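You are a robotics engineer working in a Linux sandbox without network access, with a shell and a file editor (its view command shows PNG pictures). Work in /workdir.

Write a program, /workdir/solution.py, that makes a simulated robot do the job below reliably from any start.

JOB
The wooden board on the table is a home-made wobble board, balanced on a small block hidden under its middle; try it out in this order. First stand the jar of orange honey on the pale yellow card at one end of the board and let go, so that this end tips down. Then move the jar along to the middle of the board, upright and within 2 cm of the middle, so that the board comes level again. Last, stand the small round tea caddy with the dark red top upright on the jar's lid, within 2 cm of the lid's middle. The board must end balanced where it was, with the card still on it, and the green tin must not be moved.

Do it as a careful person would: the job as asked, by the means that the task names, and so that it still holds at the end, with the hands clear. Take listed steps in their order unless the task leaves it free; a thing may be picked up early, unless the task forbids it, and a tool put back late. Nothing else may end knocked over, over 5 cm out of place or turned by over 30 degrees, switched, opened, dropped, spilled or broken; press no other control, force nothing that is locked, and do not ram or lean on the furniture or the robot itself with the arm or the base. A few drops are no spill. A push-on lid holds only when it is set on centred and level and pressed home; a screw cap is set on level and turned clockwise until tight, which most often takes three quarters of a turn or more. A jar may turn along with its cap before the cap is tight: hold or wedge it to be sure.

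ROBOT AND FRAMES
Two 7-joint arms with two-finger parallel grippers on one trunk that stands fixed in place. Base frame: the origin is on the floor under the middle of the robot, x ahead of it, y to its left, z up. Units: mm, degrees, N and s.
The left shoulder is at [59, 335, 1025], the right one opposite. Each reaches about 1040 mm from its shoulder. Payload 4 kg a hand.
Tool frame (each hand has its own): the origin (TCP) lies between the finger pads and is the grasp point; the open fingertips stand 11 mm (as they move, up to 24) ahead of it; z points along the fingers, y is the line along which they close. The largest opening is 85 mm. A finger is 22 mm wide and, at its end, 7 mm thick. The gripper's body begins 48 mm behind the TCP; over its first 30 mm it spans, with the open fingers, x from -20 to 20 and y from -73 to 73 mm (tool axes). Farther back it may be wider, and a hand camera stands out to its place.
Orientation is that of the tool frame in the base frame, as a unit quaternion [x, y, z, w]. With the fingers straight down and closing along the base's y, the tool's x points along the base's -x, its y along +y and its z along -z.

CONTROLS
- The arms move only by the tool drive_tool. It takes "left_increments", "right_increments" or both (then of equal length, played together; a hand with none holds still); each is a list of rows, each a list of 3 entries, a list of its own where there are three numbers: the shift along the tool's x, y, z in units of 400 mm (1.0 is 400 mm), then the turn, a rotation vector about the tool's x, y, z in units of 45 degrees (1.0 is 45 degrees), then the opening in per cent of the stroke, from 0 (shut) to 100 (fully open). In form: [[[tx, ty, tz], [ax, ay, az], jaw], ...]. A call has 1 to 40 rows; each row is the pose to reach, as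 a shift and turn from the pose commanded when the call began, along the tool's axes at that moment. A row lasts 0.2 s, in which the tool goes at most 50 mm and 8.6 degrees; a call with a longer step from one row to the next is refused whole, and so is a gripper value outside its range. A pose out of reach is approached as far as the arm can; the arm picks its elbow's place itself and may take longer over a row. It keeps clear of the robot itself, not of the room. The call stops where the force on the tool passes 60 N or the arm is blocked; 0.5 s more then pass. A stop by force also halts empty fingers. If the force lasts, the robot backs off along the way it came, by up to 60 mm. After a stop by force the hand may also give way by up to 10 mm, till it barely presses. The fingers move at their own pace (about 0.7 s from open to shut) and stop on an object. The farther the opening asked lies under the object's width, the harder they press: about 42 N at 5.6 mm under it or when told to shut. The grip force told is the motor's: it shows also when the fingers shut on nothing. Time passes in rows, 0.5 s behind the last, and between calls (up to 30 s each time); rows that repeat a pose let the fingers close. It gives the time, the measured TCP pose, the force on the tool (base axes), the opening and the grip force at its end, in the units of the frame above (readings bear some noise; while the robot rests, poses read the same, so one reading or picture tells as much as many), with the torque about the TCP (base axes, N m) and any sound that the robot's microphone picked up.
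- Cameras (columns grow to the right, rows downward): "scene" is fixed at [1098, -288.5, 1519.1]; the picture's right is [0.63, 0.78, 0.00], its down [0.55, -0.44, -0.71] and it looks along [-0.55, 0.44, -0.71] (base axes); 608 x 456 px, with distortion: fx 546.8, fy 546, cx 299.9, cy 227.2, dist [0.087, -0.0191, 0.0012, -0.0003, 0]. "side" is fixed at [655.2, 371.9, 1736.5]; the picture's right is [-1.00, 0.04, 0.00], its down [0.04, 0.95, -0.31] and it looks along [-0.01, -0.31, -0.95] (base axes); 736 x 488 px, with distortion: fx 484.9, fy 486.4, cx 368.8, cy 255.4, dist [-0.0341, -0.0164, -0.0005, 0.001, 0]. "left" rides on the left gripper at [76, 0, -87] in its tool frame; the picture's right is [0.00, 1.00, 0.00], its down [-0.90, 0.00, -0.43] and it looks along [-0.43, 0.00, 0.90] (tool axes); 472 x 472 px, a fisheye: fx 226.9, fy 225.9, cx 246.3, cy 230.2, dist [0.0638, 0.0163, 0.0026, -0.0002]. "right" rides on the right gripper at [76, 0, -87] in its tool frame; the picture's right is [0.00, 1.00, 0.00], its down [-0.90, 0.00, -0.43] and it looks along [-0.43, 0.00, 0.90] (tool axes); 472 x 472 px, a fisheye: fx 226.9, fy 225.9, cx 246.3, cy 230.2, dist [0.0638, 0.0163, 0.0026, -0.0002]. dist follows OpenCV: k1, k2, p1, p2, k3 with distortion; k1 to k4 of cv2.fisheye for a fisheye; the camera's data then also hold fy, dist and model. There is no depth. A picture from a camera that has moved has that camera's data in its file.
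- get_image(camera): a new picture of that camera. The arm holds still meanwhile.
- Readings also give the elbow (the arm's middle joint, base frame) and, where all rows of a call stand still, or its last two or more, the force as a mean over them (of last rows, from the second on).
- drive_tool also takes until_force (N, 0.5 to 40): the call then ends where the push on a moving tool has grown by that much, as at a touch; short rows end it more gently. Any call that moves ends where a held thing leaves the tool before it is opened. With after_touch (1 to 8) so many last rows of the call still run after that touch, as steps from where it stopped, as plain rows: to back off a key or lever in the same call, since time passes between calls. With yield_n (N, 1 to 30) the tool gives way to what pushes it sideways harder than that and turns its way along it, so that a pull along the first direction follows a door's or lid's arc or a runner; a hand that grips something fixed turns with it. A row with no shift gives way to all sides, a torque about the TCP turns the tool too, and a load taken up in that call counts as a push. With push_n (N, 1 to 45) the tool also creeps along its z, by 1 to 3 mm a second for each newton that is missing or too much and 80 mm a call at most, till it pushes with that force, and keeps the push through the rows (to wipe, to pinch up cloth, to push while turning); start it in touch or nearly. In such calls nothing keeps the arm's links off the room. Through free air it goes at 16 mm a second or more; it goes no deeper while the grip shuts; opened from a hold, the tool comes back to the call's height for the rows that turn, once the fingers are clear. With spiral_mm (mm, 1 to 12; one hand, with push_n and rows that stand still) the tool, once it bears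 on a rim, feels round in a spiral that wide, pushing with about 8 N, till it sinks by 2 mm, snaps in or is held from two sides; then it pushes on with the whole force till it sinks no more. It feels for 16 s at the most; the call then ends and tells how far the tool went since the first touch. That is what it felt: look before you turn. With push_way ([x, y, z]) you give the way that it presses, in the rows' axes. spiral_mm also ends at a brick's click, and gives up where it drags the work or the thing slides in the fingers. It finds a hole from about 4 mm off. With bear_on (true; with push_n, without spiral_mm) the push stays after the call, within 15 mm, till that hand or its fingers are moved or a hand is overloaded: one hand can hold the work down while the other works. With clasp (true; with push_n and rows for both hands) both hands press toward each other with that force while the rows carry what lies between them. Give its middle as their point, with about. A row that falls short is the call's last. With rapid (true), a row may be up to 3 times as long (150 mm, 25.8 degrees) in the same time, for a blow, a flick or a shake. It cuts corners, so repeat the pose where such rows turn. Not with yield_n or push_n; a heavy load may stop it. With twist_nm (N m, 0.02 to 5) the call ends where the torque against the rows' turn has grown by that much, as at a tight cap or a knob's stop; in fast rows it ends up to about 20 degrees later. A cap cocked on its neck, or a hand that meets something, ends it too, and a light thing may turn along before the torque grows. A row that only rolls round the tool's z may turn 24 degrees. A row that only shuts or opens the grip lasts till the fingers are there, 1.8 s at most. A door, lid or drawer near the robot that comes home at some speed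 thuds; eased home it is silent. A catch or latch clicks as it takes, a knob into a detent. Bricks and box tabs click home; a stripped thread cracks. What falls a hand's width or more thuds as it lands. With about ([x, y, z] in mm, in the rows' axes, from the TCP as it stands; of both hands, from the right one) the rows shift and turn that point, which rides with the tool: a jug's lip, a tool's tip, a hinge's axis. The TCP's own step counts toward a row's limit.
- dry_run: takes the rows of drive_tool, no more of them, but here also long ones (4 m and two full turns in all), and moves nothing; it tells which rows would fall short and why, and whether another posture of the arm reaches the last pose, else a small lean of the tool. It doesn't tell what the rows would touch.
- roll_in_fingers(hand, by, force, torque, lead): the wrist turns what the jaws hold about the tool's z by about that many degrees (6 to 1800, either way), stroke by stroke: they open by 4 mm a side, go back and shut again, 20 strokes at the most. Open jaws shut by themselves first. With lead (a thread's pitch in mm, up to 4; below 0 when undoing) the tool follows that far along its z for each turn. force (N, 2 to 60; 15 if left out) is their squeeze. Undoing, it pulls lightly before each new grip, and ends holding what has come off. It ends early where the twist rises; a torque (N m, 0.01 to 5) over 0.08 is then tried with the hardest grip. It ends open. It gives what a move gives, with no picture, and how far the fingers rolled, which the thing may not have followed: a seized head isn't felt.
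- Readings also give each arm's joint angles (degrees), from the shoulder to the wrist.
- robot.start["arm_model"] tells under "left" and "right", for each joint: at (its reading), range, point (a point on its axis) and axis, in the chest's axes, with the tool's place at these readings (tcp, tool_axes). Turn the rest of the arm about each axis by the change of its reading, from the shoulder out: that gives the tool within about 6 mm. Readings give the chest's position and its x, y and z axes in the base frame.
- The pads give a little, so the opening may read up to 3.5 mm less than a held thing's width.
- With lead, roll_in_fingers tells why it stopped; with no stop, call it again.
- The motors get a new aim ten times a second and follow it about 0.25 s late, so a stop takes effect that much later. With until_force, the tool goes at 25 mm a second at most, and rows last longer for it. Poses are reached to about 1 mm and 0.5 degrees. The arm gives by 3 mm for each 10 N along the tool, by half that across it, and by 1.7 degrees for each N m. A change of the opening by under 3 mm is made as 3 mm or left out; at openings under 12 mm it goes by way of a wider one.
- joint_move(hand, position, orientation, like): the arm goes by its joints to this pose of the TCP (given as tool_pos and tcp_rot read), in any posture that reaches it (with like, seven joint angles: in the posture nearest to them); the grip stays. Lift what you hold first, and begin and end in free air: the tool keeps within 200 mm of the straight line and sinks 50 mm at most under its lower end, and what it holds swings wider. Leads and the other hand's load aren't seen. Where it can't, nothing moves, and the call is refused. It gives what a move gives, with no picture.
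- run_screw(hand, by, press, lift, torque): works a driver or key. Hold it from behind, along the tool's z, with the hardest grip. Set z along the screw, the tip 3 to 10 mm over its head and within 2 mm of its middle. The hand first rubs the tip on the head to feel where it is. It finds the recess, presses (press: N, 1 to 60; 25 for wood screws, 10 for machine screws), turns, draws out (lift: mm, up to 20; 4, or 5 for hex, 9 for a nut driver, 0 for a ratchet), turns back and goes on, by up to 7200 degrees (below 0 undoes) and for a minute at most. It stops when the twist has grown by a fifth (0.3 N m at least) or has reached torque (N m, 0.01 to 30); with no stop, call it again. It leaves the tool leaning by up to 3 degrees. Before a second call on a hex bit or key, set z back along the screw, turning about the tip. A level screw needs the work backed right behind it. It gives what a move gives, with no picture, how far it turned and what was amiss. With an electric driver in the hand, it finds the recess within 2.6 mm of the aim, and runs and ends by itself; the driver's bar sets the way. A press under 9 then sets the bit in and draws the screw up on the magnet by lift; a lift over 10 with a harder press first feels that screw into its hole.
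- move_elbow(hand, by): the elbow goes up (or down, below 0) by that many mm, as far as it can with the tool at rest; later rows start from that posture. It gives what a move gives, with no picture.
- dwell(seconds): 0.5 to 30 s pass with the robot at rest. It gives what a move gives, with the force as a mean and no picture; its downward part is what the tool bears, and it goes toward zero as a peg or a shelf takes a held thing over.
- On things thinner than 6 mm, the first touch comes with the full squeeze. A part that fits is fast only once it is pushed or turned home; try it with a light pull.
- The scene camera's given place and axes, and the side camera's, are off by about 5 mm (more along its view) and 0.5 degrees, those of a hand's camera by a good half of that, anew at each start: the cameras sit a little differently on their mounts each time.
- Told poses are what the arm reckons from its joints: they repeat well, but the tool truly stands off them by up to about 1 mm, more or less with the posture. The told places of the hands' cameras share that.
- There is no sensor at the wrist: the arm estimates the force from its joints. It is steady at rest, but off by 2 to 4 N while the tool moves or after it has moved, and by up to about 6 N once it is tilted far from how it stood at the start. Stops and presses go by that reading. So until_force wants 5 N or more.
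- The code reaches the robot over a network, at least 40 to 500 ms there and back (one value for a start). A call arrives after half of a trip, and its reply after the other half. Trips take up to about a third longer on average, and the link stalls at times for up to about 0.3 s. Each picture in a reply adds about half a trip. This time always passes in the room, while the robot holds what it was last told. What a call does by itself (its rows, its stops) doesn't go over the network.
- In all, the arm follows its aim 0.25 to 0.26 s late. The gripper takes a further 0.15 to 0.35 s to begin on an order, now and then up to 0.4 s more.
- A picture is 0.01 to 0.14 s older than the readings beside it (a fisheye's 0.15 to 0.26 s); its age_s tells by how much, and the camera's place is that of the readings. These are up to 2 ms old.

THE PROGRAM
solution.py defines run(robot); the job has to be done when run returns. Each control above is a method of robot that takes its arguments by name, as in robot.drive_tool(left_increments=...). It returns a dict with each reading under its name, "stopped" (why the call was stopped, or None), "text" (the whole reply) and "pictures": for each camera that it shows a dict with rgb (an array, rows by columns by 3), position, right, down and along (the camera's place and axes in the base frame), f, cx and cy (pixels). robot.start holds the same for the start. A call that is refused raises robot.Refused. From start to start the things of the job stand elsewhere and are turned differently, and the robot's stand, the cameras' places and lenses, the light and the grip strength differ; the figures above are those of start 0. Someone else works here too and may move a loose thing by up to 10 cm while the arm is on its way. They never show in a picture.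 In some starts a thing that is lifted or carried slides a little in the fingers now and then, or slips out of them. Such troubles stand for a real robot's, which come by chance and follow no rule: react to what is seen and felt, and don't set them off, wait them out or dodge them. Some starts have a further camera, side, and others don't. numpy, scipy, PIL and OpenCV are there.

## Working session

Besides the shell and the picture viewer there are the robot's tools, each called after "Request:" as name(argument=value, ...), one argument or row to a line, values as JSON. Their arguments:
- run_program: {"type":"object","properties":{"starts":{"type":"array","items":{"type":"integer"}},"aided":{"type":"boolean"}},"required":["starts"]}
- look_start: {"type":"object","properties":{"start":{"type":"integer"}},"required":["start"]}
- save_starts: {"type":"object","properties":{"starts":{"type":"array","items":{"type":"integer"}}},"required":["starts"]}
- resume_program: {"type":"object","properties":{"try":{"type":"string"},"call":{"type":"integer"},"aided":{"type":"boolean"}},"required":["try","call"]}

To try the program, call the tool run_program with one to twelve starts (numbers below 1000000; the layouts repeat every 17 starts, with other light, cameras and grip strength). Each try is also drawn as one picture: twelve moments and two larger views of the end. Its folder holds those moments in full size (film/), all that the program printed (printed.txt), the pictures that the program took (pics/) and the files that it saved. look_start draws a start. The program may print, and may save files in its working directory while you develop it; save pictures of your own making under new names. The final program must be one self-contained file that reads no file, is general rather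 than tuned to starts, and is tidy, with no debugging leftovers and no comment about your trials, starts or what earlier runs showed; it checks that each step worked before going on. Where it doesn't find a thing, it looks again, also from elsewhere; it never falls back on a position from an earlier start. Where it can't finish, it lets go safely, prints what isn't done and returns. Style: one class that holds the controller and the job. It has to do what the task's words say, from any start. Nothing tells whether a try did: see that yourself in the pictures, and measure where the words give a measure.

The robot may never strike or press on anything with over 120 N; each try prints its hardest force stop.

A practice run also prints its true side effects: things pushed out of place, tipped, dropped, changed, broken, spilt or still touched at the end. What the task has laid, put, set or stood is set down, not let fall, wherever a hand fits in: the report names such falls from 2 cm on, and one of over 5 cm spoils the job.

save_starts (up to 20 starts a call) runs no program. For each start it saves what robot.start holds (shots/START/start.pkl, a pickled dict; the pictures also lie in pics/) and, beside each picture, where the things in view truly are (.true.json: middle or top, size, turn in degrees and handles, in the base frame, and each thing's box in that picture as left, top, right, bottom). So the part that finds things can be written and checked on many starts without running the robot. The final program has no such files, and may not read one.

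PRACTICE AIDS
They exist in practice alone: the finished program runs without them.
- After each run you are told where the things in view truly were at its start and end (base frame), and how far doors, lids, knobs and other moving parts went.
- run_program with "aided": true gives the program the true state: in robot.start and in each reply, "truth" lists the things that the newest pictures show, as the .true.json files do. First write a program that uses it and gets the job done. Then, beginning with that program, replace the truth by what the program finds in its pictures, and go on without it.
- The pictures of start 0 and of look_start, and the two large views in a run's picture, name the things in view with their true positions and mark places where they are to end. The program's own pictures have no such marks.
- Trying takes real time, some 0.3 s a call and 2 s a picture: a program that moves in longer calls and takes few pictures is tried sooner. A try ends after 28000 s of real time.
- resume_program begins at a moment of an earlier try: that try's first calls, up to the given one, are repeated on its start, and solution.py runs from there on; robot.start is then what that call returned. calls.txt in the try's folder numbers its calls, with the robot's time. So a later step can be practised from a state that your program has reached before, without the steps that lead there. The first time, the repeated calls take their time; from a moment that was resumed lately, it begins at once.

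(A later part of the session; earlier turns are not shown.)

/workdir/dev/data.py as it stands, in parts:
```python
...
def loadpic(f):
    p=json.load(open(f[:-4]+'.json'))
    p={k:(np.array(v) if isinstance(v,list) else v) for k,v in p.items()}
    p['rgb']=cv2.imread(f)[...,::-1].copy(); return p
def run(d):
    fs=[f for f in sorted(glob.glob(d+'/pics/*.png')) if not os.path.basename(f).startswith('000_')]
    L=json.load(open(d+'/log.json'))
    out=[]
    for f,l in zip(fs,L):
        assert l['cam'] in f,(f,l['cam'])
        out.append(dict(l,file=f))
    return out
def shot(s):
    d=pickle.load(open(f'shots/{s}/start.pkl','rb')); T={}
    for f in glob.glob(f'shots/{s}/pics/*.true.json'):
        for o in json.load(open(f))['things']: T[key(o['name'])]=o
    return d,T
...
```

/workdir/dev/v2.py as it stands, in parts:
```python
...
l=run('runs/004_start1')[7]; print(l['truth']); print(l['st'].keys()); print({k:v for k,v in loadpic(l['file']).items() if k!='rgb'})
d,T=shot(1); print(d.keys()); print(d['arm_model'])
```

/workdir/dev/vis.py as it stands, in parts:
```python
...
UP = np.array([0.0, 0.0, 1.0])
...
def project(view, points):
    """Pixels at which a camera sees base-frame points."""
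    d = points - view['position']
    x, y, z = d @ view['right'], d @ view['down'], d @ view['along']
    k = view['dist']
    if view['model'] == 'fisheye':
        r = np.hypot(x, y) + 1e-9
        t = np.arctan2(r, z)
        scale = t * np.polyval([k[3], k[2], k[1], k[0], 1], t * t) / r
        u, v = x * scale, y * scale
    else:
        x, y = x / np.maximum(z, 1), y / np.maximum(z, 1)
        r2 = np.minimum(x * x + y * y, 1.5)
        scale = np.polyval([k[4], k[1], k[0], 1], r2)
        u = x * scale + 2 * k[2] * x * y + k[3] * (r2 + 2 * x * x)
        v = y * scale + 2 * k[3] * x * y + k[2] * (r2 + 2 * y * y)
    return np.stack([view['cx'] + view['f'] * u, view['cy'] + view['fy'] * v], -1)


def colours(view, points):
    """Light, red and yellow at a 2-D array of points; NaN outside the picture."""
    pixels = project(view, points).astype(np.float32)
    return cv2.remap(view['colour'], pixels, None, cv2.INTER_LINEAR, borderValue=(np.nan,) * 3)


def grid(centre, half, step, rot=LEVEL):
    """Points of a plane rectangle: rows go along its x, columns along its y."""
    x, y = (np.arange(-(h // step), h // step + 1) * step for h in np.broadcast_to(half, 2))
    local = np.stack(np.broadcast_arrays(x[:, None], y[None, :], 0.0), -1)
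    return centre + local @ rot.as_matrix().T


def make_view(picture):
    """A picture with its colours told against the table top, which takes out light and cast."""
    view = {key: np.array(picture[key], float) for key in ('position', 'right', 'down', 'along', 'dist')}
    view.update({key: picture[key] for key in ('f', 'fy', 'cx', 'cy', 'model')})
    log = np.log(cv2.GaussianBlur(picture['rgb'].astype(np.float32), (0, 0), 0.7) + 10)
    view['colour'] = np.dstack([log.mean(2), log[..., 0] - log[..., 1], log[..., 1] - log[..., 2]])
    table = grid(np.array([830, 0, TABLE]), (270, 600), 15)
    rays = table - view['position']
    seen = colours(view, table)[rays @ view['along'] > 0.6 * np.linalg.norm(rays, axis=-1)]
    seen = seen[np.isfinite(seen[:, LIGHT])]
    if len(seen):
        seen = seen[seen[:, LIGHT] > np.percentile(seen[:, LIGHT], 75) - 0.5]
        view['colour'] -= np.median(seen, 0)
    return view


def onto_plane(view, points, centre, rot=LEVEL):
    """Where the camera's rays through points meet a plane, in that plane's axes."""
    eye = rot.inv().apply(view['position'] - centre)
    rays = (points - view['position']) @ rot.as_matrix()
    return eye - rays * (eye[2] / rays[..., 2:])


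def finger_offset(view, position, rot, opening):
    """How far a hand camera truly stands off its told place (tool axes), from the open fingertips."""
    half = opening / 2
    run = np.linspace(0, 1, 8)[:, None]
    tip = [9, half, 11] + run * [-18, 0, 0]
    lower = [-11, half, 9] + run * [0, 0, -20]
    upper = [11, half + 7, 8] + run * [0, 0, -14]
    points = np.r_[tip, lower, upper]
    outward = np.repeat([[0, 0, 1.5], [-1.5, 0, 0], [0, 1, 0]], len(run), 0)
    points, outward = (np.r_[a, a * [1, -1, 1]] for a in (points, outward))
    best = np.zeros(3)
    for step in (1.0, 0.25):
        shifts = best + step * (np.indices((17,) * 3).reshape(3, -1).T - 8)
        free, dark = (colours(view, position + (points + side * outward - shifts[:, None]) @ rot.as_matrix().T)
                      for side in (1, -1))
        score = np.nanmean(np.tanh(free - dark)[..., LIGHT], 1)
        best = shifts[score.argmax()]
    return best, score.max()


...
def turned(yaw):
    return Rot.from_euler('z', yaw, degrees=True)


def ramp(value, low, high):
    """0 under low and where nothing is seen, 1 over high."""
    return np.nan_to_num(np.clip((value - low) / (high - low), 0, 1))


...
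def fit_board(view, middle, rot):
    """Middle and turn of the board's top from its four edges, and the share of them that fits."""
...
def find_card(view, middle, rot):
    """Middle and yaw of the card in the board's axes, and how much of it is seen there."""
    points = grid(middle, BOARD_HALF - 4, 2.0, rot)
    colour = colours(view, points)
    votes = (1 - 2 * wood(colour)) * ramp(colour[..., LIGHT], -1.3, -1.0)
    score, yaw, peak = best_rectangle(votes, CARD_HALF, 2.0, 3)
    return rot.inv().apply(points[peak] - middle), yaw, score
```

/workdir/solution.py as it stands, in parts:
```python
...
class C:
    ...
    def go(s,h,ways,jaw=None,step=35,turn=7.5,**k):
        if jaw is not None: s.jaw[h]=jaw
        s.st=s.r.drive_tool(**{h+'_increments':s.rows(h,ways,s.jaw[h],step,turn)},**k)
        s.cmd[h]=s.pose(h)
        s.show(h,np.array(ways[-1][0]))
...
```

```bash
cd /workdir; cat > dev/e4.py <<'E'
import sys,time; sys.path.insert(0,'dev')
from data import run,loadpic,shot
from vis import *
np.set_printoptions(precision=1,suppress=True,linewidth=160,sign=' ')
def axes(v): return np.c_[v['right'],v['down'],v['along']]
rng=np.random.default_rng(0)
for s in range(1,13):
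    L=run(f'runs/004_start{s}'); off={}; d,_=shot(s); mount={}
    for h in('left','right'):
        p=d['pictures'][h]; R=Rot.from_quat(d[h+'_tcp_rot']); mount[h]=(R.inv().apply(np.array(p['position'])-d[h+'_tool_pos']),R.inv()*Rot.from_matrix(axes(p)))
    for l in L:
        h=l['cam']
        if h not in('left','right') or (h=='right' and s in(3,7,8,10,12)): continue
        v=make_view(loadpic(l['file'])); R=Rot.from_matrix(axes(v))*mount[h][1].inv(); p=v['position']-R.apply(mount[h][0]); w=l['st'][h+'_gripper_width']
        if l['tag']=='survey': off[h],sc=finger_offset(v,p,R,w)
        v['position']=v['position']+R.apply(off[h])
        if l['tag'] not in('survey','board','tipped','level','end','over_mid','over_card') or 'board' not in l['truth']: continue
        o=l['truth']['board']; top=np.array(o['centre'])+UP*7
        t=time.time(); m,rot,q=fit_board(v,top+[*rng.uniform(-12,12,2),0],turned(rng.uniform(-4,4)))
        print(s,h[0],l['tag'].ljust(9),'%.2f'%q,m-top,rot.as_rotvec(degrees=True),'true',o['tilt'],o['yaw'],end=' ')
        if l['tag'] in('board','survey') or (l['tag'] in('tipped','level') and q>.6):
            c,yaw,sc=find_card(v,m,rot); k=l['truth']['card']; print('card',(m+rot.apply(c)-k['centre'])[:2],(yaw-k['yaw']+90)%180-90,'%.2f'%sc,end=' ')
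        print(round(time.time()-t,2))
E
python dev/e4.py
```

```text
1 r survey    0.91 [ 0.   0.9 -4. ] [ 0.   0.2 -0.2] true 0 180.0 card [-0.  2.] 0.0 1.44 0.1
1 l survey    0.93 [-0.  -0.2 -3.7] [-0.1  0.3 -0.2] true 0 180.0 card [-0.1 -1.2] 0.0 1.44 0.09
1 r board     0.93 [-0.9 -0.5 -3.5] [ 0.1  0.2 -0.1] true 0 180.0 card [-0.9  0.5] 0.0 1.44 0.09
1 r over_card 0.65 [-0.8 -0.2 -3.2] [-0.1 -0.1 -0.3] true 0 180.0 0.02
1 r tipped    0.85 [-0.6 -0.8 -4.5] [ 6.6  0.  -0.2] true 7 180.0 card [-0.7 -0.6] 0.0 1.03 0.09
1 l tipped    0.78 [ 0.9 -1.3 -4.3] [ 6.4  0.3 -0.2] true 7 180.0 card [ 0.8 -1.2] 0.0 1.08 0.09
1 r over_mid  0.62 [-1.2 -0.6 -4.7] [ 0.   0.  -0.2] true 0 180.0 0.01
1 r level     0.88 [-1.  -0.4 -4.6] [ 0.2  0.2 -0.2] true 0 180.0 card [-1.1 -0.4] 0.0 1.07 0.1
1 l level     0.92 [ 0.2  0.5 -4.1] [ 0.   0.2 -0.2] true 0 180.0 card [ 0.1  0.5] 0.0 1.24 0.09
1 r end       0.81 [ 0.3 -0.1 -3.5] [ 0.2  0.6 -0.2] true 0 180.0 0.02
1 l end       0.93 [ 0.1  0.5 -3.8] [ 0.1  0.3 -0.3] true 0 180.0 0.01
2 r survey    0.83 [ 1.   5.2 -3.9] [-0.8 -0.2 -0.3] true 0 180.0 card [ 0.6  4.1] 0.0 1.30 0.1
2 l survey    0.78 [-1.9 -1.6 -5.5] [-0.1 -0.   0. ] true 0 180.0 card [-1.9 -0.6] 0.0 1.26 0.09
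2 r board     0.82 [-0.8  2.6 -4.5] [-0.2 -0.7 -0.1] true 0 180.0 card [-0.8  1.6] 0.0 1.31 0.09
2 r over_card 0.57 [-0.4  3.4 -3. ] [ 0.7  0.4  0.3] true 0 180.0 0.02
2 r tipped    0.73 [-0.3  0.8 -3.5] [ 6.3 -0.5  0.1] true 7 -180.0 card [-0.2  1.2] 0.0 0.78 0.09
2 l tipped    0.67 [-7.  -0.3 12.1] [ 2.7  5.8 -1.7] true 7 -180.0 card [-12.7  17.4] 3.0 0.57 0.11
2 r over_mid  0.55 [ 0.5 -1.5 -2.9] [ 1.   0.6  0.5] true 0 -180.0 0.01
2 r level     0.85 [ 0.2  2.1 -3.5] [-0.4 -0.9  0. ] true 0 -180.0 card [ 0.2  2.1] 0.0 1.03 0.09
2 l level     0.78 [-2.6 -0.3 -6.5] [-0.2 -0.2  0.1] true 0 -180.0 card [-2.5 -0.3] 0.0 1.06 0.09
2 r end       0.69 [-0.2 -0.6 -1.1] [ 0.2  1.   0. ] true 0 180.0 0.02
2 l end       0.78 [-2.5  0.1 -6. ] [-0.6  0.  -0.2] true 0 180.0 0.02
3 l survey    0.95 [-1.3 -1.5 -4.8] [-0.2  0.1 -0.3] true 0 180.0 card [-0.5 -3.4] 1.0 1.40 0.09
3 l tipped    0.94 [-1.1 -1.4 -4.9] [-0.3  0.  -0.3] true 0 180.0 card [-0.2 -3.3] 1.0 1.40 0.09
3 l level     0.89 [-1.5 -0.8 -6.3] [-0.1 -0.9 -0.2] true 0 180.0 card [-0.6 -2.8] 1.0 1.39 0.1
3 l end       0.00 [-1.8  2.9  0. ] [ 0.  0.  4.] true 0 180.0 0.0
4 r survey    0.80 [ 0.1  6.4 -6. ] [-1.1 -0.1 -0.6] true 0 -180.0 card [ 0.8  4.5] 1.0 1.34 0.09
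4 l survey    0.75 [-0.6 -2.  -4.5] [ 0.  -0.3 -0.1] true 0 -180.0 card [ 2.4 -4. ] 1.0 1.28 0.09
4 r board     0.85 [-1.3  2.4 -5.6] [-0.6 -1.  -0.1] true 0 -180.0 card [-0.4  0.4] 1.0 1.36 0.1
4 r over_card 0.62 [-0.5  3.  -4.7] [ 0.3  0.4  0.2] true 0 -180.0 0.02
4 r tipped    0.70 [-1.2  0.8 -4.6] [ 6.4  0.1 -0. ] true 7 -180.0 card [ 27.8 -13.9] 82.0 1.05 0.09
4 l tipped    0.73 [-1.3 -2.  -0.1] [ 5.4  1.3 -0.6] true 7 -180.0 card [-38.9 -32.2] 82.0 0.74 0.1
4 r over_mid  0.55 [-0.7  0.6 -4.8] [ 0.6  0.8  0.2] true 0 180.0 0.01
4 r level     0.86 [-0.9  2.4 -7.2] [-0.6 -0.8 -0.3] true 0 180.0 card [-0.   0.5] -2.0 0.97 0.1
4 l level     0.95 [ 1.   0.  -3.7] [ 0.1 -0.2 -0.1] true 0 180.0 card [ 2.  -1.9] -2.0 1.10 0.1
4 r end       0.65 [ 0.7  9.5 -7.3] [-1.2 -0.3 -0.6] true 0 180.0 0.01
4 l end       0.95 [ 0.6  1.1 -5.3] [ 0.3 -0.2 -0.1] true 0 180.0 0.02
5 r survey    0.95 [ 1.4  5.3 -6.3] [-0.6 -0.8 -0.6] true 0 180.0 card [ 1.8  3.6] -1.0 1.37 0.09
5 l survey    0.79 [-3.1 -3.9 -4.7] [ 0.3  0.1 -0.4] true 0 180.0 card [-2.5 -3.7] -1.0 1.26 0.1
5 r board     0.98 [-0.7  2.5 -5.7] [-0.3 -0.8 -0.3] true 0 180.0 card [-0.   0.7] -1.0 1.38 0.1
5 r over_card 0.75 [-0.8  2.6 -4.5] [-0.   0.1 -0.2] true 0 180.0 0.01
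5 r tipped    0.79 [-1.   1.1 -5.8] [ 6.4 -0.9 -0.6] true 7 180.0 card [-0.5  0.7] -1.0 0.97 0.09
5 l tipped    0.75 [-5.  -4.3  3. ] [ 4.4  3.1 -1.9] true 7 180.0 card [-19.4  10.2] -19.0 0.67 0.1
5 r over_mid  0.65 [-1.   0.5 -5.3] [ 0.8  0.3 -0.2] true 0 180.0 0.01
5 r level     0.97 [-1.9  3.2 -6.6] [-0.4 -0.7 -0.8] true 0 179.0 card [-1.6  1.5] 2.0 1.08 0.09
5 l level     0.94 [-1.2 -2.3 -5.9] [ 0.5 -0.2 -1. ] true 0 179.0 card [-3.2 -3.7] 2.0 1.11 0.09
5 r end       0.86 [ 2.1  9.2 -6.2] [-0.9 -0.9 -1.1] true 0 179.0 0.01
5 l end       0.93 [-0.9 -0.4 -6.6] [ 0.3 -0.1 -1.1] true 0 179.0 0.02
6 r survey    0.93 [ 2.7 -1.1 -1.6] [ 0.6  0.   0.3] true 0 180.0 card [ 3.   0.9] 0.0 1.40 0.09
6 l survey    0.91 [ 1.4  1.9 -4.6] [-0.2 -0.   0.2] true 0 180.0 card [ 1.7  1.9] 0.0 1.32 0.09
6 r board     0.89 [ 2.3 -0.  -2.7] [ 0.1 -0.5 -0. ] true 0 180.0 card [ 2.2 -0. ] 0.0 1.37 0.09
6 r over_card 0.77 [ 2.  -0.5 -1.3] [ 0.6 -0.2 -4.7] true 0 175.0 0.01
6 r tipped    0.91 [ 1.5 -1.  -1.3] [ 0.3  0.  -4.8] true 0 175.0 card [ 1.8  0.3] 5.0 1.39 0.09
6 l tipped    0.82 [ 0.4  2.4 -3.8] [ 0.1  0.6 -4.4] true 0 175.0 card [ 1.3  3.6] 5.0 1.35 0.09
6 r over_mid  0.71 [ 1.3 -0.1 -1.8] [ 0.1 -0.1 -5.6] true 0 174.0 0.01
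6 r level     0.83 [ 2.1 -3.  -3.5] [ 0.3  0.5 -6.5] true 0 173.0 card [ 4.4 -1.4] 6.0 0.62 0.09
6 l level     0.77 [-1.1  2.  -2.4] [-0.3 -0.3 -6.4] true 0 173.0 card [ 1.1  1.4] 6.0 0.63 0.09
6 r end       0.80 [ 2.6 -0.1 -1.8] [ 0.9  0.  -6.2] true 0 173.0 0.01
6 l end       0.75 [-0.8  2.3 -4.3] [ 0.3  0.3 -6.1] true 0 173.0 0.01
7 l survey    0.88 [ 1.9  2.1 -3.9] [-0.   0.1  0.3] true 0 -180.0 card [ 3.1  1. ] -1.0 1.36 0.09
7 l tipped    0.82 [ 2.3  1.6 -4.4] [ 0.  -0.5  0.2] true 0 -180.0 card [ 3.5  0.5] -1.0 1.36 0.09
7 l level     0.88 [ 1.3  1.5 -1.9] [-0.2 -1.1  0.3] true 0 -180.0 card [ 2.6  0.4] -1.0 1.44 0.09
7 l end       0.87 [ 0.9  2.4 -4.6] [ 0.4 -0.5  0.2] true 0 -180.0 0.01
8 l survey    0.84 [ 0.1 -0.7 -3.9] [-0.2  0.   0.1] true 0 -180.0 card [ 0.3  0.3] -2.0 1.20 0.09
8 l tipped    0.82 [ 0.3 -0.7 -3.9] [-0.1 -0.   0.2] true 0 -180.0 card [ 0.6 -1.9] -2.0 1.19 0.09
8 l level     0.82 [-1.1 -1.2 -4. ] [-0.2  0.1  0.2] true 0 -180.0 card [-0.9 -0.3] -2.0 1.22 0.09
8 l end       0.38 [  8.2  13.3 -27.1] [ 7.1  3.2  3.1] true 0 -180.0 0.02
9 r survey    1.00 [-0.5  5.5 -5.8] [-0.8 -0.4 -0.1] true 0 180.0 card [-0.6  3.6] 0.0 1.38 0.09
9 l survey    0.72 [-1.4 -1.5 -4.8] [ 0.1 -0.4  0.1] true 0 180.0 card [ 0.7 -1.6] 0.0 1.09 0.09
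9 r board     1.00 [-1.9  1.8 -6.4] [-0.1 -0.7  0.1] true 0 180.0 card [ 0.2 -0.3] 0.0 1.39 0.09
9 r over_card 0.72 [-1.3  1.6 -4.1] [ 0.   0.1  0.2] true 0 180.0 0.01
9 r tipped    0.86 [-1.8  0.9 -6. ] [ 6.4 -1.6 -0.1] true 7 180.0 card [-1.8  0.3] 0.0 1.00 0.09
9 l tipped    0.61 [-3.  -2.4  1.4] [ 4.5  1.2 -1. ] true 7 180.0 card [-1.4 17.1] 63.0 0.66 0.09
9 r over_mid  0.73 [-1.1  1.3 -4.4] [ 6.3 -0.3  2.7] true 6 -178.0 0.02
9 r level     0.96 [-1.6  2.3 -5.3] [ 5.7 -0.7  2.3] true 7 -178.0 card [-2.2  0.4] -5.0 1.05 0.09
9 l level     0.75 [-1.   0.2 -6.5] [ 6.  -1.4  2.1] true 7 -178.0 card [ 0.3  0.5] -2.0 1.06 0.09
9 r end       0.84 [-1.   9.4 -6.2] [ 5.3 -0.5  1.8] true 7 -178.0 0.02
9 l end       0.76 [-1.3  1.  -7.4] [ 6.1 -1.8  2.1] true 7 -178.0 0.02
10 l survey    0.75 [ 0.4 -0.4 -6.6] [-0.  -0.5 -0.2] true 0 180.0 card [ 0.2 -0.4] 0.0 1.22 0.09
10 l tipped    0.76 [ 0.7 -0.5 -7. ] [-0.1 -0.7 -0.2] true 0 180.0 card [ 0.5 -0.6] 3.0 1.22 0.09
10 l level     0.79 [ 1.4 -0.  -4.2] [ 0.3 -0.8 -0.6] true 0 180.0 card [ 0.6 -0.2] 0.0 1.28 0.09
10 l end       0.82 [ 0.3  0.6 -5.8] [ 0.2 -0.5 -0.1] true 0 180.0 0.01
11 r survey    0.90 [ 0.1  4.6 -5.7] [-0.7 -0.2 -0.5] true 0 180.0 card [ 0.8  1.7] -1.0 1.39 0.09
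11 l survey    0.84 [ 0.1 -2.7 -3.3] [-0.3 -0.1  0.1] true 0 180.0 card [ 1.2 -3.7] -1.0 1.36 0.09
11 r board     0.88 [-1.8  1.7 -5.2] [-0.3 -0.5 -0.2] true 0 180.0 card [-0.9  0.7] -1.0 1.41 0.09
11 r over_card 0.78 [-2.4  2.2 -4.9] [  0.3 -10.1   0.3] true 11 -180.0 0.01
11 r over_card 0.65 [-1.   1.7 -4.6] [ 0.5  0.4  0.6] true 0 -180.0 0.01
11 r tipped    0.81 [-1.   1.2 -4.5] [ 6.4 -0.5  0.1] true 7 -180.0 card [-0.9  2.4] -1.0 0.99 0.09
11 l tipped    0.74 [-1.4 -2.1  5.1] [ 4.2  3.1 -0.7] true 7 -180.0 card [-3.8  5. ] -1.0 1.00 0.09
11 r over_mid  0.60 [-0.4  0.8 -4.2] [ 0.5  0.5  0.4] true 0 -180.0 0.01
11 r level     0.94 [-1.7  2.2 -5.4] [ 0.2 -0.3  0.2] true 0 -180.0 card [-1.6  1.2] -2.0 1.07 0.09
11 l level     0.90 [-1.2 -0.5 -4.9] [ 0.3 -0.2  0.4] true 0 -180.0 card [-0.9 -1.6] -2.0 1.18 0.09
11 r end       0.64 [-0.   0.3 -3.5] [ 0.8  0.5  0.4] true 0 -180.0 0.01
11 l end       0.93 [-0.7 -0.8 -5.1] [ 0.1 -0.2  0.4] true 0 -180.0 0.02
12 l survey    0.81 [-0.7 -0.5 -4.7] [-0.2 -0.3 -0.1] true 0 180.0 card [ 0.1 -2.6] -1.0 1.27 0.09
12 l tipped    0.81 [-0.7 -0.5 -4.6] [-0.1 -0.1 -0.1] true 0 180.0 card [ 0.2 -2.6] -1.0 1.27 0.09
12 l level     0.81 [-0.6  0.  -3.8] [ 0.3 -0.4 -0. ] true 0 180.0 card [ 0.4  0. ] -1.0 1.29 0.09
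12 l end       0.78 [-1.1 -0.  -5.3] [ 0.4  0.3  0. ] true 0 180.0 0.01
```

```bash
cd /workdir; cat > dev/main.py <<'E'
"""Tries out a wobble board with a jar of honey, then stands a tea caddy on the jar.

The hands work leaning forward with their cameras on top, which then look straight down on
what the fingers take. Things are carried low, so that a slip does no harm, and each step
is checked in a new picture before the next one begins. Units: mm, degrees, N.
"""
from itertools import product
from types import SimpleNamespace

import cv2
import numpy as np
from scipy.optimize import least_squares
from scipy.spatial.transform import Rotation as Rot

UP = np.array([0.0, 0.0, 1.0])
LEVEL = Rot.identity()
LIGHT, RED, YELLOW = range(3)

TABLE = 750.0
BOARD_HALF = np.array([90.0, 130.0])
BOARD_THICK = 14.0
BLOCK_HALF = 12.0
BLOCK_HEIGHT = 14.0
BOARD_TOP = TABLE + BLOCK_HEIGHT + BOARD_THICK
CARD_HALF = np.array([40.0, 65.0])

HANDS = {'left': 1, 'right': -1}
STROKE = 85.0
WRIST_BEHIND = 310.0
WRIST_RANGE = (340.0, 700.0)
HAND_HULL = np.array([*product((-11, 11), (-50, 50), (15, -10)), *product((-14, 14), (-62, 62), (-30,)),
                      *product((-20, 20), (-73, -35, 0, 35, 73), (-48, -78)),
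                      *product((-68,), (-30, 0, 30), (-82, -130)), *product((-50,), (-45, 0, 45), (-175, -220))])
LOOKOUTS = ((620.0, 340.0), (720.0, 180.0), (680.0, 500.0))
TRAVEL_HEIGHT = TABLE + 210.0
CLEARANCE = 8.0
ATTEMPTS = 20


# ---------------------------------------------------------------- geometry

def turned(yaw):
    return Rot.from_euler('z', yaw, degrees=True)


def yaw_of(rot):
    x = rot.apply([1, 0, 0])
    return np.degrees(np.arctan2(x[1], x[0]))


def lean_of(rot):
    """The part of a turn that takes a thing off the vertical."""
    return rot * turned(-yaw_of(rot))


def hand_frame(heading, tilt):
    """Fingers down and tilted toward the heading, with the camera on top."""
    return Rot.from_euler('xyz', [180, -tilt, heading], degrees=True)


def at_height(point, z):
    return np.array([point[0], point[1], z])


def apart(a, b):
    """Distance as seen from above."""
    return np.linalg.norm((a - b)[..., :2], axis=-1)


def line(start, end, step):
    """Points at most a step apart that lead from start to end."""
    count = max(1, int(np.ceil(np.linalg.norm(end - start) / step)))
    return np.linspace(start, end, count + 1)[1:]


def grid(centre, half, step, rot=LEVEL):
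    """Points of a plane rectangle: rows go along its x, columns along its y."""
    x, y = (np.arange(-(h // step), h // step + 1) * step for h in np.broadcast_to(half, 2))
    local = np.stack(np.broadcast_arrays(x[:, None], y[None, :], 0.0), -1)
    return centre + local @ rot.as_matrix().T


def work_area(height):
    return grid(np.array([830.0, 0.0, height]), (380, 720), 4.0)


# ---------------------------------------------------------------- pictures

def camera_axes(picture):
    return Rot.from_matrix(np.c_[picture['right'], picture['down'], picture['along']])


def project(view, points):
    """Pixels at which a camera sees base-frame points."""
    d = points - view['position']
    x, y, z = d @ view['right'], d @ view['down'], d @ view['along']
    k = view['dist']
    if view['model'] == 'fisheye':
        r = np.hypot(x, y) + 1e-9
        t = np.arctan2(r, z)
        scale = t * np.polyval([k[3], k[2], k[1], k[0], 1], t * t) / r
        u, v = x * scale, y * scale
    else:
        x, y = x / np.maximum(z, 1), y / np.maximum(z, 1)
        r2 = np.minimum(x * x + y * y, 1.5)
        scale = np.polyval([k[4], k[1], k[0], 1], r2)
        u = x * scale + 2 * k[2] * x * y + k[3] * (r2 + 2 * x * x)
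        v = y * scale + 2 * k[3] * x * y + k[2] * (r2 + 2 * y * y)
    return np.stack([view['cx'] + view['f'] * u, view['cy'] + view['fy'] * v], -1)


def onto_plane(view, points, centre, rot=LEVEL):
    """Where the camera's rays through points meet a plane, in that plane's axes."""
    eye = rot.inv().apply(view['position'] - centre)
    rays = (points - view['position']) @ rot.as_matrix()
    return eye - rays * (eye[2] / rays[..., 2:])


def colours(view, points):
    """Light, red and yellow at a 2-D array of points; NaN outside the picture."""
    pixels = project(view, points).astype(np.float32)
    return cv2.remap(view['colour'], pixels, None, cv2.INTER_LINEAR, borderValue=(np.nan,) * 3)


def make_view(picture):
    """A picture with its colours told against the table top, which takes out light and cast."""
    view = {key: np.array(picture[key], float) for key in ('position', 'right', 'down', 'along')}
    view.update(f=picture['f'], fy=picture.get('fy', picture['f']), cx=picture['cx'], cy=picture['cy'],
                dist=picture.get('dist', np.zeros(5)), model=picture.get('model'))
    log = np.log(cv2.GaussianBlur(picture['rgb'].astype(np.float32), (0, 0), 0.7) + 10)
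    view['colour'] = np.dstack([log.mean(2), log[..., 0] - log[..., 1], log[..., 1] - log[..., 2]])
    table = work_area(TABLE)[15::4, ::4]
    rays = table - view['position']
    seen = colours(view, table)[rays @ view['along'] > 0.6 * np.linalg.norm(rays, axis=-1)]
    seen = seen[np.isfinite(seen[:, LIGHT])]
    if len(seen):
        view['colour'] -= np.median(seen[seen[:, LIGHT] > np.percentile(seen[:, LIGHT], 75) - 0.5], 0)
    return view


def ramp(value, low, high):
    """0 under low and where nothing is seen, 1 over high."""
    return np.nan_to_num(np.clip((value - low) / (high - low), 0, 1))


def lit(colour):
    return ramp(colour[..., LIGHT], -1.3, -1.0)


def wood(colour):
    return ramp(colour[..., RED], 0.05, 0.11) * lit(colour)


def honey(colour):
    return ramp(colour[..., YELLOW], 0.45, 0.7) * ramp(colour[..., RED], 0.08, 0.16)


def dark_red(colour):
    return ramp(colour[..., RED], 0.28, 0.4) * ramp(-colour[..., YELLOW], -0.25, -0.1)


def green(colour):
    return ramp(-colour[..., RED], 0.25, 0.4) * ramp(colour[..., YELLOW], 0.1, 0.3)


def any_step(inner, outer):
    return np.linalg.norm((inner - outer) * [1, 2, 1.5], axis=-1)


def red_step(inner, outer):
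    return (inner - outer)[..., RED]


def wood_step(inner, outer):
    return red_step(inner, outer) * lit(inner) * lit(outer)


# colour shows at colour_height on a band of radius band (0: on the top); disc is the radius of
# the round mark on the top and rim its kind of edge; depth is how far under the top it is gripped.
JAR = SimpleNamespace(name='jar', radius=35.0, height=90.0, colour=honey, colour_height=68.0, band=35.0,
                      disc=31.7, rim=any_step, depth=29.0)
CADDY = SimpleNamespace(name='caddy', radius=26.0, height=40.0, colour=dark_red, colour_height=40.0, band=0.0,
                        disc=21.5, rim=red_step, depth=12.0)
TIN = SimpleNamespace(name='tin', radius=37.0, height=110.0, colour=green, colour_height=30.0, band=37.0)


def finger_offset(view, position, rot, opening):
    """How far a hand camera truly stands off its told place (tool axes), from the open fingertips."""
    half = opening / 2 + 0.7
    run = np.linspace(0, 1, 8)[:, None]
    tip = [9, half, 11] + run * [-18, 0, 0]
    lower = [-11, half, 9] + run * [0, 0, -20]
    upper = [11, half + 7, 8] + run * [0, 0, -14]
    outward = np.repeat([[0, 0, 1.5], [-1.5, 0, 0], [0, 1, 0]], len(run), 0)
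    points, outward = (np.r_[a, a * [1, -1, 1]] for a in (np.r_[tip, lower, upper], outward))
    best = np.zeros(3)
    for step in (1.0, 0.25):
        shifts = best + step * (np.indices((17,) * 3).reshape(3, -1).T - 8)
        free, dark = (colours(view, position + (points + side * outward - shifts[:, None]) @ rot.as_matrix().T)
                      for side in (1, -1))
        score = np.nan_to_num(np.tanh(free - dark)[..., LIGHT]).mean(1) - 0.0004 * np.sum(shifts ** 2, 1)
        best = shifts[score.argmax()]
    return best if score.max() > 0.2 else np.zeros(3)


def edge_points(view, points, normals, span, step):
    """The strongest step within span of each outline point, and how strong it is."""
    offsets = np.linspace(-span, span, 41)
    across = points[:, None] + offsets[:, None] * normals[:, None]
    pixel = np.linalg.norm(points.mean(0) - view['position']) / view['f']
    inner, outer = (colours(view, across + side * pixel * normals[:, None]) for side in (-1, 1))
    strength = np.nan_to_num(step(inner, outer)) * (1 - 0.4 * (offsets / span) ** 2)
    best = np.arange(len(points)), strength.argmax(1)
    return across[best], strength[best]


def best_rectangle(votes, half, step, yaw_step):
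    """Score, yaw and index of the rectangle that holds the most votes and has the fewest round it."""
    reach = int((np.hypot(*half) + 20) / step)
    x, y = (np.indices((2 * reach + 1,) * 2) - reach) * step
    best = (-np.inf,)
    for yaw in np.arange(-90, 90, yaw_step):
        c, s = np.cos(np.radians(yaw)), np.sin(np.radians(yaw))
        out = np.maximum(np.abs(c * x + s * y) - half[0], np.abs(c * y - s * x) - half[1])
        kernel = np.where(out < 0, 1.0, -1.0 * (out < 12)) / np.sum(out < 0)
        score = cv2.filter2D(votes, -1, kernel, borderType=cv2.BORDER_CONSTANT)
        peak = np.unravel_index(score.argmax(), score.shape)
        best = max(best, (score[peak], yaw, peak))
    return best


def spot_board(views):
    """Rough middle and turn of the board's top, or None."""
    points = work_area(BOARD_TOP)
    seen = [colours(view, points) for view in views]
    votes = sum(map(wood, seen)) / np.maximum(sum(map(lit, seen)), 1)
    score, yaw, peak = best_rectangle(votes, BOARD_HALF, 4.0, 6)
    return (points[peak], turned(yaw)) if score > 0.3 else None


def spot_thing(views, thing):
    """Rough middle of a thing's top, from its colour, or None."""
    points = work_area(TABLE + thing.colour_height)
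    votes = 0
    for view in views:
        toward = (view['position'] - points) * [1, 1, 0]
        toward /= np.linalg.norm(toward, axis=-1, keepdims=True) + 1e-6
        found = cv2.GaussianBlur(thing.colour(colours(view, points + 0.8 * thing.band * toward)), (0, 0), 3)
        votes = votes + np.minimum(found, 0.3) + 0.3 * found
    peak = np.unravel_index(votes.argmax(), votes.shape)
    return at_height(points[peak], TABLE + thing.height) if votes[peak] > 0.15 else None


def fit_board(view, middle, rot):
    """The share of the board's edges that fits, with the middle and turn of its top."""
    outward = np.repeat([[1, 0, 0], [0, 1, 0], [-1, 0, 0], [0, -1, 0]], 30, 0)
    sideways = np.cross(UP, outward) * np.tile(np.linspace(-0.9, 0.9, 30), 4)[:, None]
    outline = (outward + sideways) * [*(BOARD_HALF - 1), 0]
    limit = np.sum(outline * outward, 1)

    def misfit(pose, rim, sunk, use):
        turn = Rot.from_rotvec(pose[3:], degrees=True)
        eye = turn.inv().apply(view['position'] - pose[:3]) + sunk
        rays = (rim - view['position']) @ turn.as_matrix()
        off = np.sum((eye - rays * (eye[:, 2:] / rays[:, 2:])) * outward, 1) - limit
        return np.r_[off[use], 0.5 * (pose[2] - BOARD_TOP), 0.1 * pose[3:5]]

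    for span in (25.0, 12.0, 6.0, 4.0):
        side_shows = outward @ rot.inv().apply(view['position'] - middle) > limit
        sunk = np.where(side_shows, BOARD_THICK - 2, 2.0)[:, None] * UP
        rim, strength = edge_points(view, middle + rot.apply(outline - sunk), rot.apply(outward), span, wood_step)
        use = strength > 0.05
        if use.sum() < 30:
            return 0.0, middle, rot
        fit = least_squares(misfit, np.r_[middle, rot.as_rotvec(degrees=True)], args=(rim, sunk, use),
                            loss='cauchy', f_scale=span / 4)
        middle, rot = fit.x[:3], Rot.from_rotvec(fit.x[3:], degrees=True)
    return np.sum(np.abs(fit.fun[:-3]) < 1.5) / len(outline), middle, rot


def find_card(view, middle, rot):
    """Middle and turn of the card in the board's axes, or None."""
    points = grid(middle, BOARD_HALF - 4, 2.0, rot)
    colour = colours(view, points)
    score, yaw, peak = best_rectangle((1 - 2 * wood(colour)) * lit(colour), CARD_HALF, 2.0, 3)
    return (rot.inv().apply(points[peak] - middle), turned(yaw)) if score > 0.4 else None


def best_ring(view, centre, reach, radius, heights, allowed):
    """Score and middle of the best round outline near centre, at one of the heights."""
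    points = grid(centre, reach + 1.5 * radius, 1.0)
    image = cv2.GaussianBlur(colours(view, points) * np.float32([1, 2, 1.5]), (0, 0), 1.0)
    gx, gy = np.nan_to_num(np.gradient(image, axis=(0, 1)))
    power = (gx * gx + gy * gy).sum(-1) + 0.02 ** 2
    cos2, sin2 = (gx * gx - gy * gy).sum(-1) / power, (2 * gx * gy).sum(-1) / power
    eye, best = view['position'], (0.0, centre)
    for height in heights:
        scale = (eye[2] - height) / (eye[2] - centre[2])
        half = int(radius / scale) + 4
        x, y = np.indices((2 * half + 1,) * 2) - half
        ring = np.exp(-0.5 * (np.hypot(x, y) - radius / scale) ** 2)
        score = sum(cv2.filter2D(part, -1, ring * wave(2 * np.arctan2(y, x)) / ring.sum(),
                                 borderType=cv2.BORDER_CONSTANT) for part, wave in ((cos2, np.cos), (sin2, np.sin)))
        places = eye + (points - eye) * scale
        score *= (apart(places, centre) < reach) & allowed(places)
        peak = np.unravel_index(score.argmax(), score.shape)
        if score[peak] > best[0]:
            best = score[peak], places[peak]
    return best


def fit_disc(view, centre, thing, rot):
    """The share of the rim that fits and the middle of a thing's top; a rim with the side under it in view is left out."""
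    angles = np.linspace(0, 2 * np.pi, 72, endpoint=False)
    normals = rot.apply(np.c_[np.cos(angles), np.sin(angles), 0 * angles])
    if thing.disc > thing.radius - 4:
        normals = normals[normals @ (view['position'] - centre) < thing.disc + 5]
    for span in (4.0, 2.5, 2.0):
        rim, strength = edge_points(view, centre + thing.disc * normals, normals, span, thing.rim)
        rim = rim[strength > 0.06]
        if len(rim) < 12:
            return 0.0, centre
        fit = least_squares(lambda c: np.linalg.norm(onto_plane(view, rim, c, rot), axis=1) - thing.disc,
                            centre, loss='cauchy', f_scale=0.7)
        centre = fit.x
    return np.sum(np.abs(fit.fun) < 1.2) / len(normals), centre


# ---------------------------------------------------------------- the robot and its job

class WobbleBoardJob:
    def __init__(self, robot):
        self.robot = robot
        self.readings = robot.start
        self.cameras = list(robot.start['pictures'])
        self.jaw = dict.fromkeys(HANDS, STROKE)
        self.camera_offset = dict.fromkeys(HANDS, np.zeros(3))
        self.shoulder, self.mount = {}, {}
        for hand in HANDS:
            joint = robot.start['arm_model'][hand]['point'][1]
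            self.shoulder[hand] = robot.start['chest position'] + joint @ np.array(robot.start['chest axes'])
            (position, rot), picture = self.pose(hand), robot.start['pictures'][hand]
            self.mount[hand] = rot.inv().apply(picture['position'] - position), rot.inv() * camera_axes(picture)
        self.hand = 'right'
        self.hold = None
        self.searches = 0
        self.board = self.board_home = self.card = None
        self.tops = {}
        self.tipped = False
        self.lever = 38.0
        self.balance = np.zeros(3)

    # ---- moving

    def pose(self, hand=None):
        hand = hand or self.hand
        return np.array(self.readings[hand + '_tool_pos']), Rot.from_quat(self.readings[hand + '_tcp_rot'])

    def opening(self):
        return self.readings[self.hand + '_gripper_width']

    def drive(self, steps, **options):
        rows = [[(shift / 400).tolist(), (turn / 45).tolist(), 100 * self.jaw[self.hand] / STROKE]
                for shift, turn in steps]
        self.readings = self.robot.drive_tool(**{self.hand + '_increments': rows}, **options)

    def set_jaw(self, opening):
        self.jaw[self.hand] = opening
        self.drive([(np.zeros(3), np.zeros(3))] * 2)

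    def drive_to(self, position, rot, step, **options):
        """Goes in a straight line and tells how far from the goal the tool has ended."""
        here, axes = self.pose()
        shift, turn = axes.inv().apply(position - here), (axes.inv() * rot).as_rotvec(degrees=True)
        count = int(np.clip(np.ceil(max(np.linalg.norm(shift) / step, np.linalg.norm(turn) / 7.5)), 1, 40))
        self.drive([(shift * k / count, turn * k / count) for k in range(1, count + 1)], **options)
        return np.linalg.norm(self.pose()[0] - position)

    def move(self, position, rot, step=40.0):
        if self.drive_to(position, rot, step) > 10 or self.readings['stopped']:
            raise RuntimeError(f'the {self.hand} hand fell short: {self.readings["stopped"] or "out of reach"}')

    def feel_down(self, position, rot, step, slack):
        """Goes gently till it is within slack of the pose (True) or has twice met something (False)."""
        left = np.inf
        for _ in range(4):
            before, left = left, self.drive_to(position, rot, step, until_force=6.5)
            if left < slack or left > before - 2:
                break
        return left < slack

    def rise(self):
        position, rot = self.pose()
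        if position[2] < TRAVEL_HEIGHT - 10:
            self.move(at_height(position, TRAVEL_HEIGHT), rot)

    def travel(self, position, rot):
        """Goes to a pose at or above travel height, over everything on the table."""
        here, axes = self.pose()
        if np.linalg.norm(position - here) > 5 or (axes.inv() * rot).magnitude() > 0.05:
            self.rise()
            self.move(position, rot)

    def go_to_lookout(self, index=0):
        x, y = LOOKOUTS[index]
        self.travel(np.array([x, y * HANDS[self.hand], TRAVEL_HEIGHT + 40]), hand_frame(0, 28))

    def use(self, hand):
        """Changes hands, with the other one out of the way."""
        if hand != self.hand:
            self.go_to_lookout()
            self.hand = hand

    def heading(self, hand, point):
        way = point - self.shoulder[hand]
        return np.degrees(np.arctan2(way[1], way[0]))

    def turn_cameras_up(self):
        """Rolls each hand half round, the way its last joint has room for, and calibrates its camera."""
        for self.hand in HANDS:
            arm = self.robot.start['arm_model'][self.hand]
            way = -np.sign(arm['at'][6] * np.dot(arm['axis'][6], arm['tool_axes'][2]))
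            self.rise()
            position, rot = self.pose()
            self.move(position, rot * turned(90 * way))
            self.go_to_lookout()
            view = self.look()
            self.camera_offset[self.hand] = finger_offset(view, *view['tool'], self.opening())

    # ---- seeing

    def look(self, camera=None):
        camera = camera or self.hand
        view = make_view(self.robot.get_image(camera=camera)['pictures'][camera])
        if camera in HANDS:
            place, axes = self.mount[camera]
            rot = camera_axes(view) * axes.inv()
            view['tool'] = view['position'] - rot.apply(place), rot
            view['position'] += rot.apply(self.camera_offset[camera])
        return view

    def search(self, what, spot):
        """What spot finds in all cameras' views, from one pair of lookouts after another."""
        for _ in LOOKOUTS:
            index = self.searches % len(LOOKOUTS)
            for self.hand in sorted(HANDS, key=lambda hand: hand != self.hand):
                self.go_to_lookout(index)
            views = [self.look(camera) for camera in self.cameras]
            for self.hand in HANDS:
                self.go_to_lookout()
            for thing in (JAR, CADDY, TIN):
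                if thing.name not in self.tops and (top := spot_thing(views, thing)) is not None:
                    self.tops[thing.name] = top
            if (found := spot(views)) is not None:
                return found
            self.searches += 1
        raise RuntimeError(f'the {what} is not to be seen')

    def on_board(self, point):
        """A point in the board's axes, from the middle of its top."""
        middle, rot = self.board
        return (point - middle) @ rot.as_matrix()

    def level_board(self):
        """Middle and turn that the board's top has when it lies level."""
        middle, rot = self.board
        return at_height(middle - BOARD_THICK * rot.apply(UP), BOARD_TOP), turned(yaw_of(rot))

    def tipped_board(self, end):
        """Middle and turn of the board's top with one end (+1 or -1 along its y) down on the table."""
        middle, rot = self.level_board()
        tip = Rot.from_rotvec([-end * np.arcsin(BLOCK_HEIGHT / (BOARD_HALF[1] - BLOCK_HALF)), 0, 0])
        pivot = np.array([0, end * BLOCK_HALF, -BOARD_THICK])
        return middle + rot.apply(pivot - tip.apply(pivot)), rot * tip

    def support(self, thing, top):
        """Height and lean that a thing's top has if it stands about there: on the jar, the board or the table."""
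        middle, rot = self.board
        normal = rot.apply(UP)
        foot = top - thing.height * normal
        if np.any(np.abs(self.on_board(foot)[:2]) > BOARD_HALF):
            return TABLE + thing.height, LEVEL
        height = BOARD_TOP - np.dot((foot - middle)[:2], normal[:2]) + thing.height * normal[2]
        if thing is CADDY and top[2] > height + JAR.height / 2:
            height += JAR.height
        return height, (lean_of(rot) if normal[2] < np.cos(np.radians(3)) else LEVEL)

    def find_top(self, view, thing, near, reach, heights, lean=None):
        """Middle of a thing's round top, or None."""
        def allowed(places):
            red = cv2.blur(dark_red(colours(view, places)), (25, 25))
            tin = self.tops.get(TIN.name)
            return ((red > 0.3) == (thing is CADDY)) & (tin is None or apart(places, tin) > 45)

        score, top = best_ring(view, near, reach, thing.disc, heights, allowed)
        share, top = fit_disc(view, top, thing, self.support(thing, top)[1] if lean is None else lean)
        return top if score > 0.35 and share > 0.65 else None

    def find_standing(self, view, thing, near, reach):
        """Middle of the top of a thing that stands near a place, or None."""
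        floors = [TABLE, BOARD_TOP - CLEARANCE, BOARD_TOP] + [BOARD_TOP + JAR.height] * (thing is CADDY)
        floors = [floor for floor in floors if floor + thing.height < view['position'][2] - 50]
        top = self.find_top(view, thing, at_height(near, floors[0] + thing.height), reach, np.add(floors, thing.height))
        if top is not None:
            height, eye = self.support(thing, top)[0], view['position']
            if abs(top[2] - height) < 0.06 * (eye[2] - height):
                top = eye + (top - eye) * (eye[2] - height) / (eye[2] - top[2])
            self.tops[thing.name] = top
        return top

    def view_board(self):
        """Looks down on the board and measures how it lies; gives the view."""
        for attempt in range(3):
            if self.board is None or attempt:
                self.searches += attempt > 0
                self.board = self.search('board', spot_board)
                self.use(min(HANDS, key=lambda hand: apart(self.shoulder[hand], self.board[0])))
            middle = self.board[0]
            heading = self.heading(self.hand, middle)
            self.travel(at_height(middle - turned(heading).apply([90, 0, 0]), TRAVEL_HEIGHT + 10),
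                        hand_frame(heading, 28))
            view = self.look()
            guesses = self.level_board(), self.tipped_board(1), self.tipped_board(-1)
            share, middle, rot = max((fit_board(view, *guess) for guess in guesses), key=lambda fit: fit[0])
            if share > 0.5:
                self.board = middle, rot
                return view
        raise RuntimeError('the edges of the board are not to be made out')

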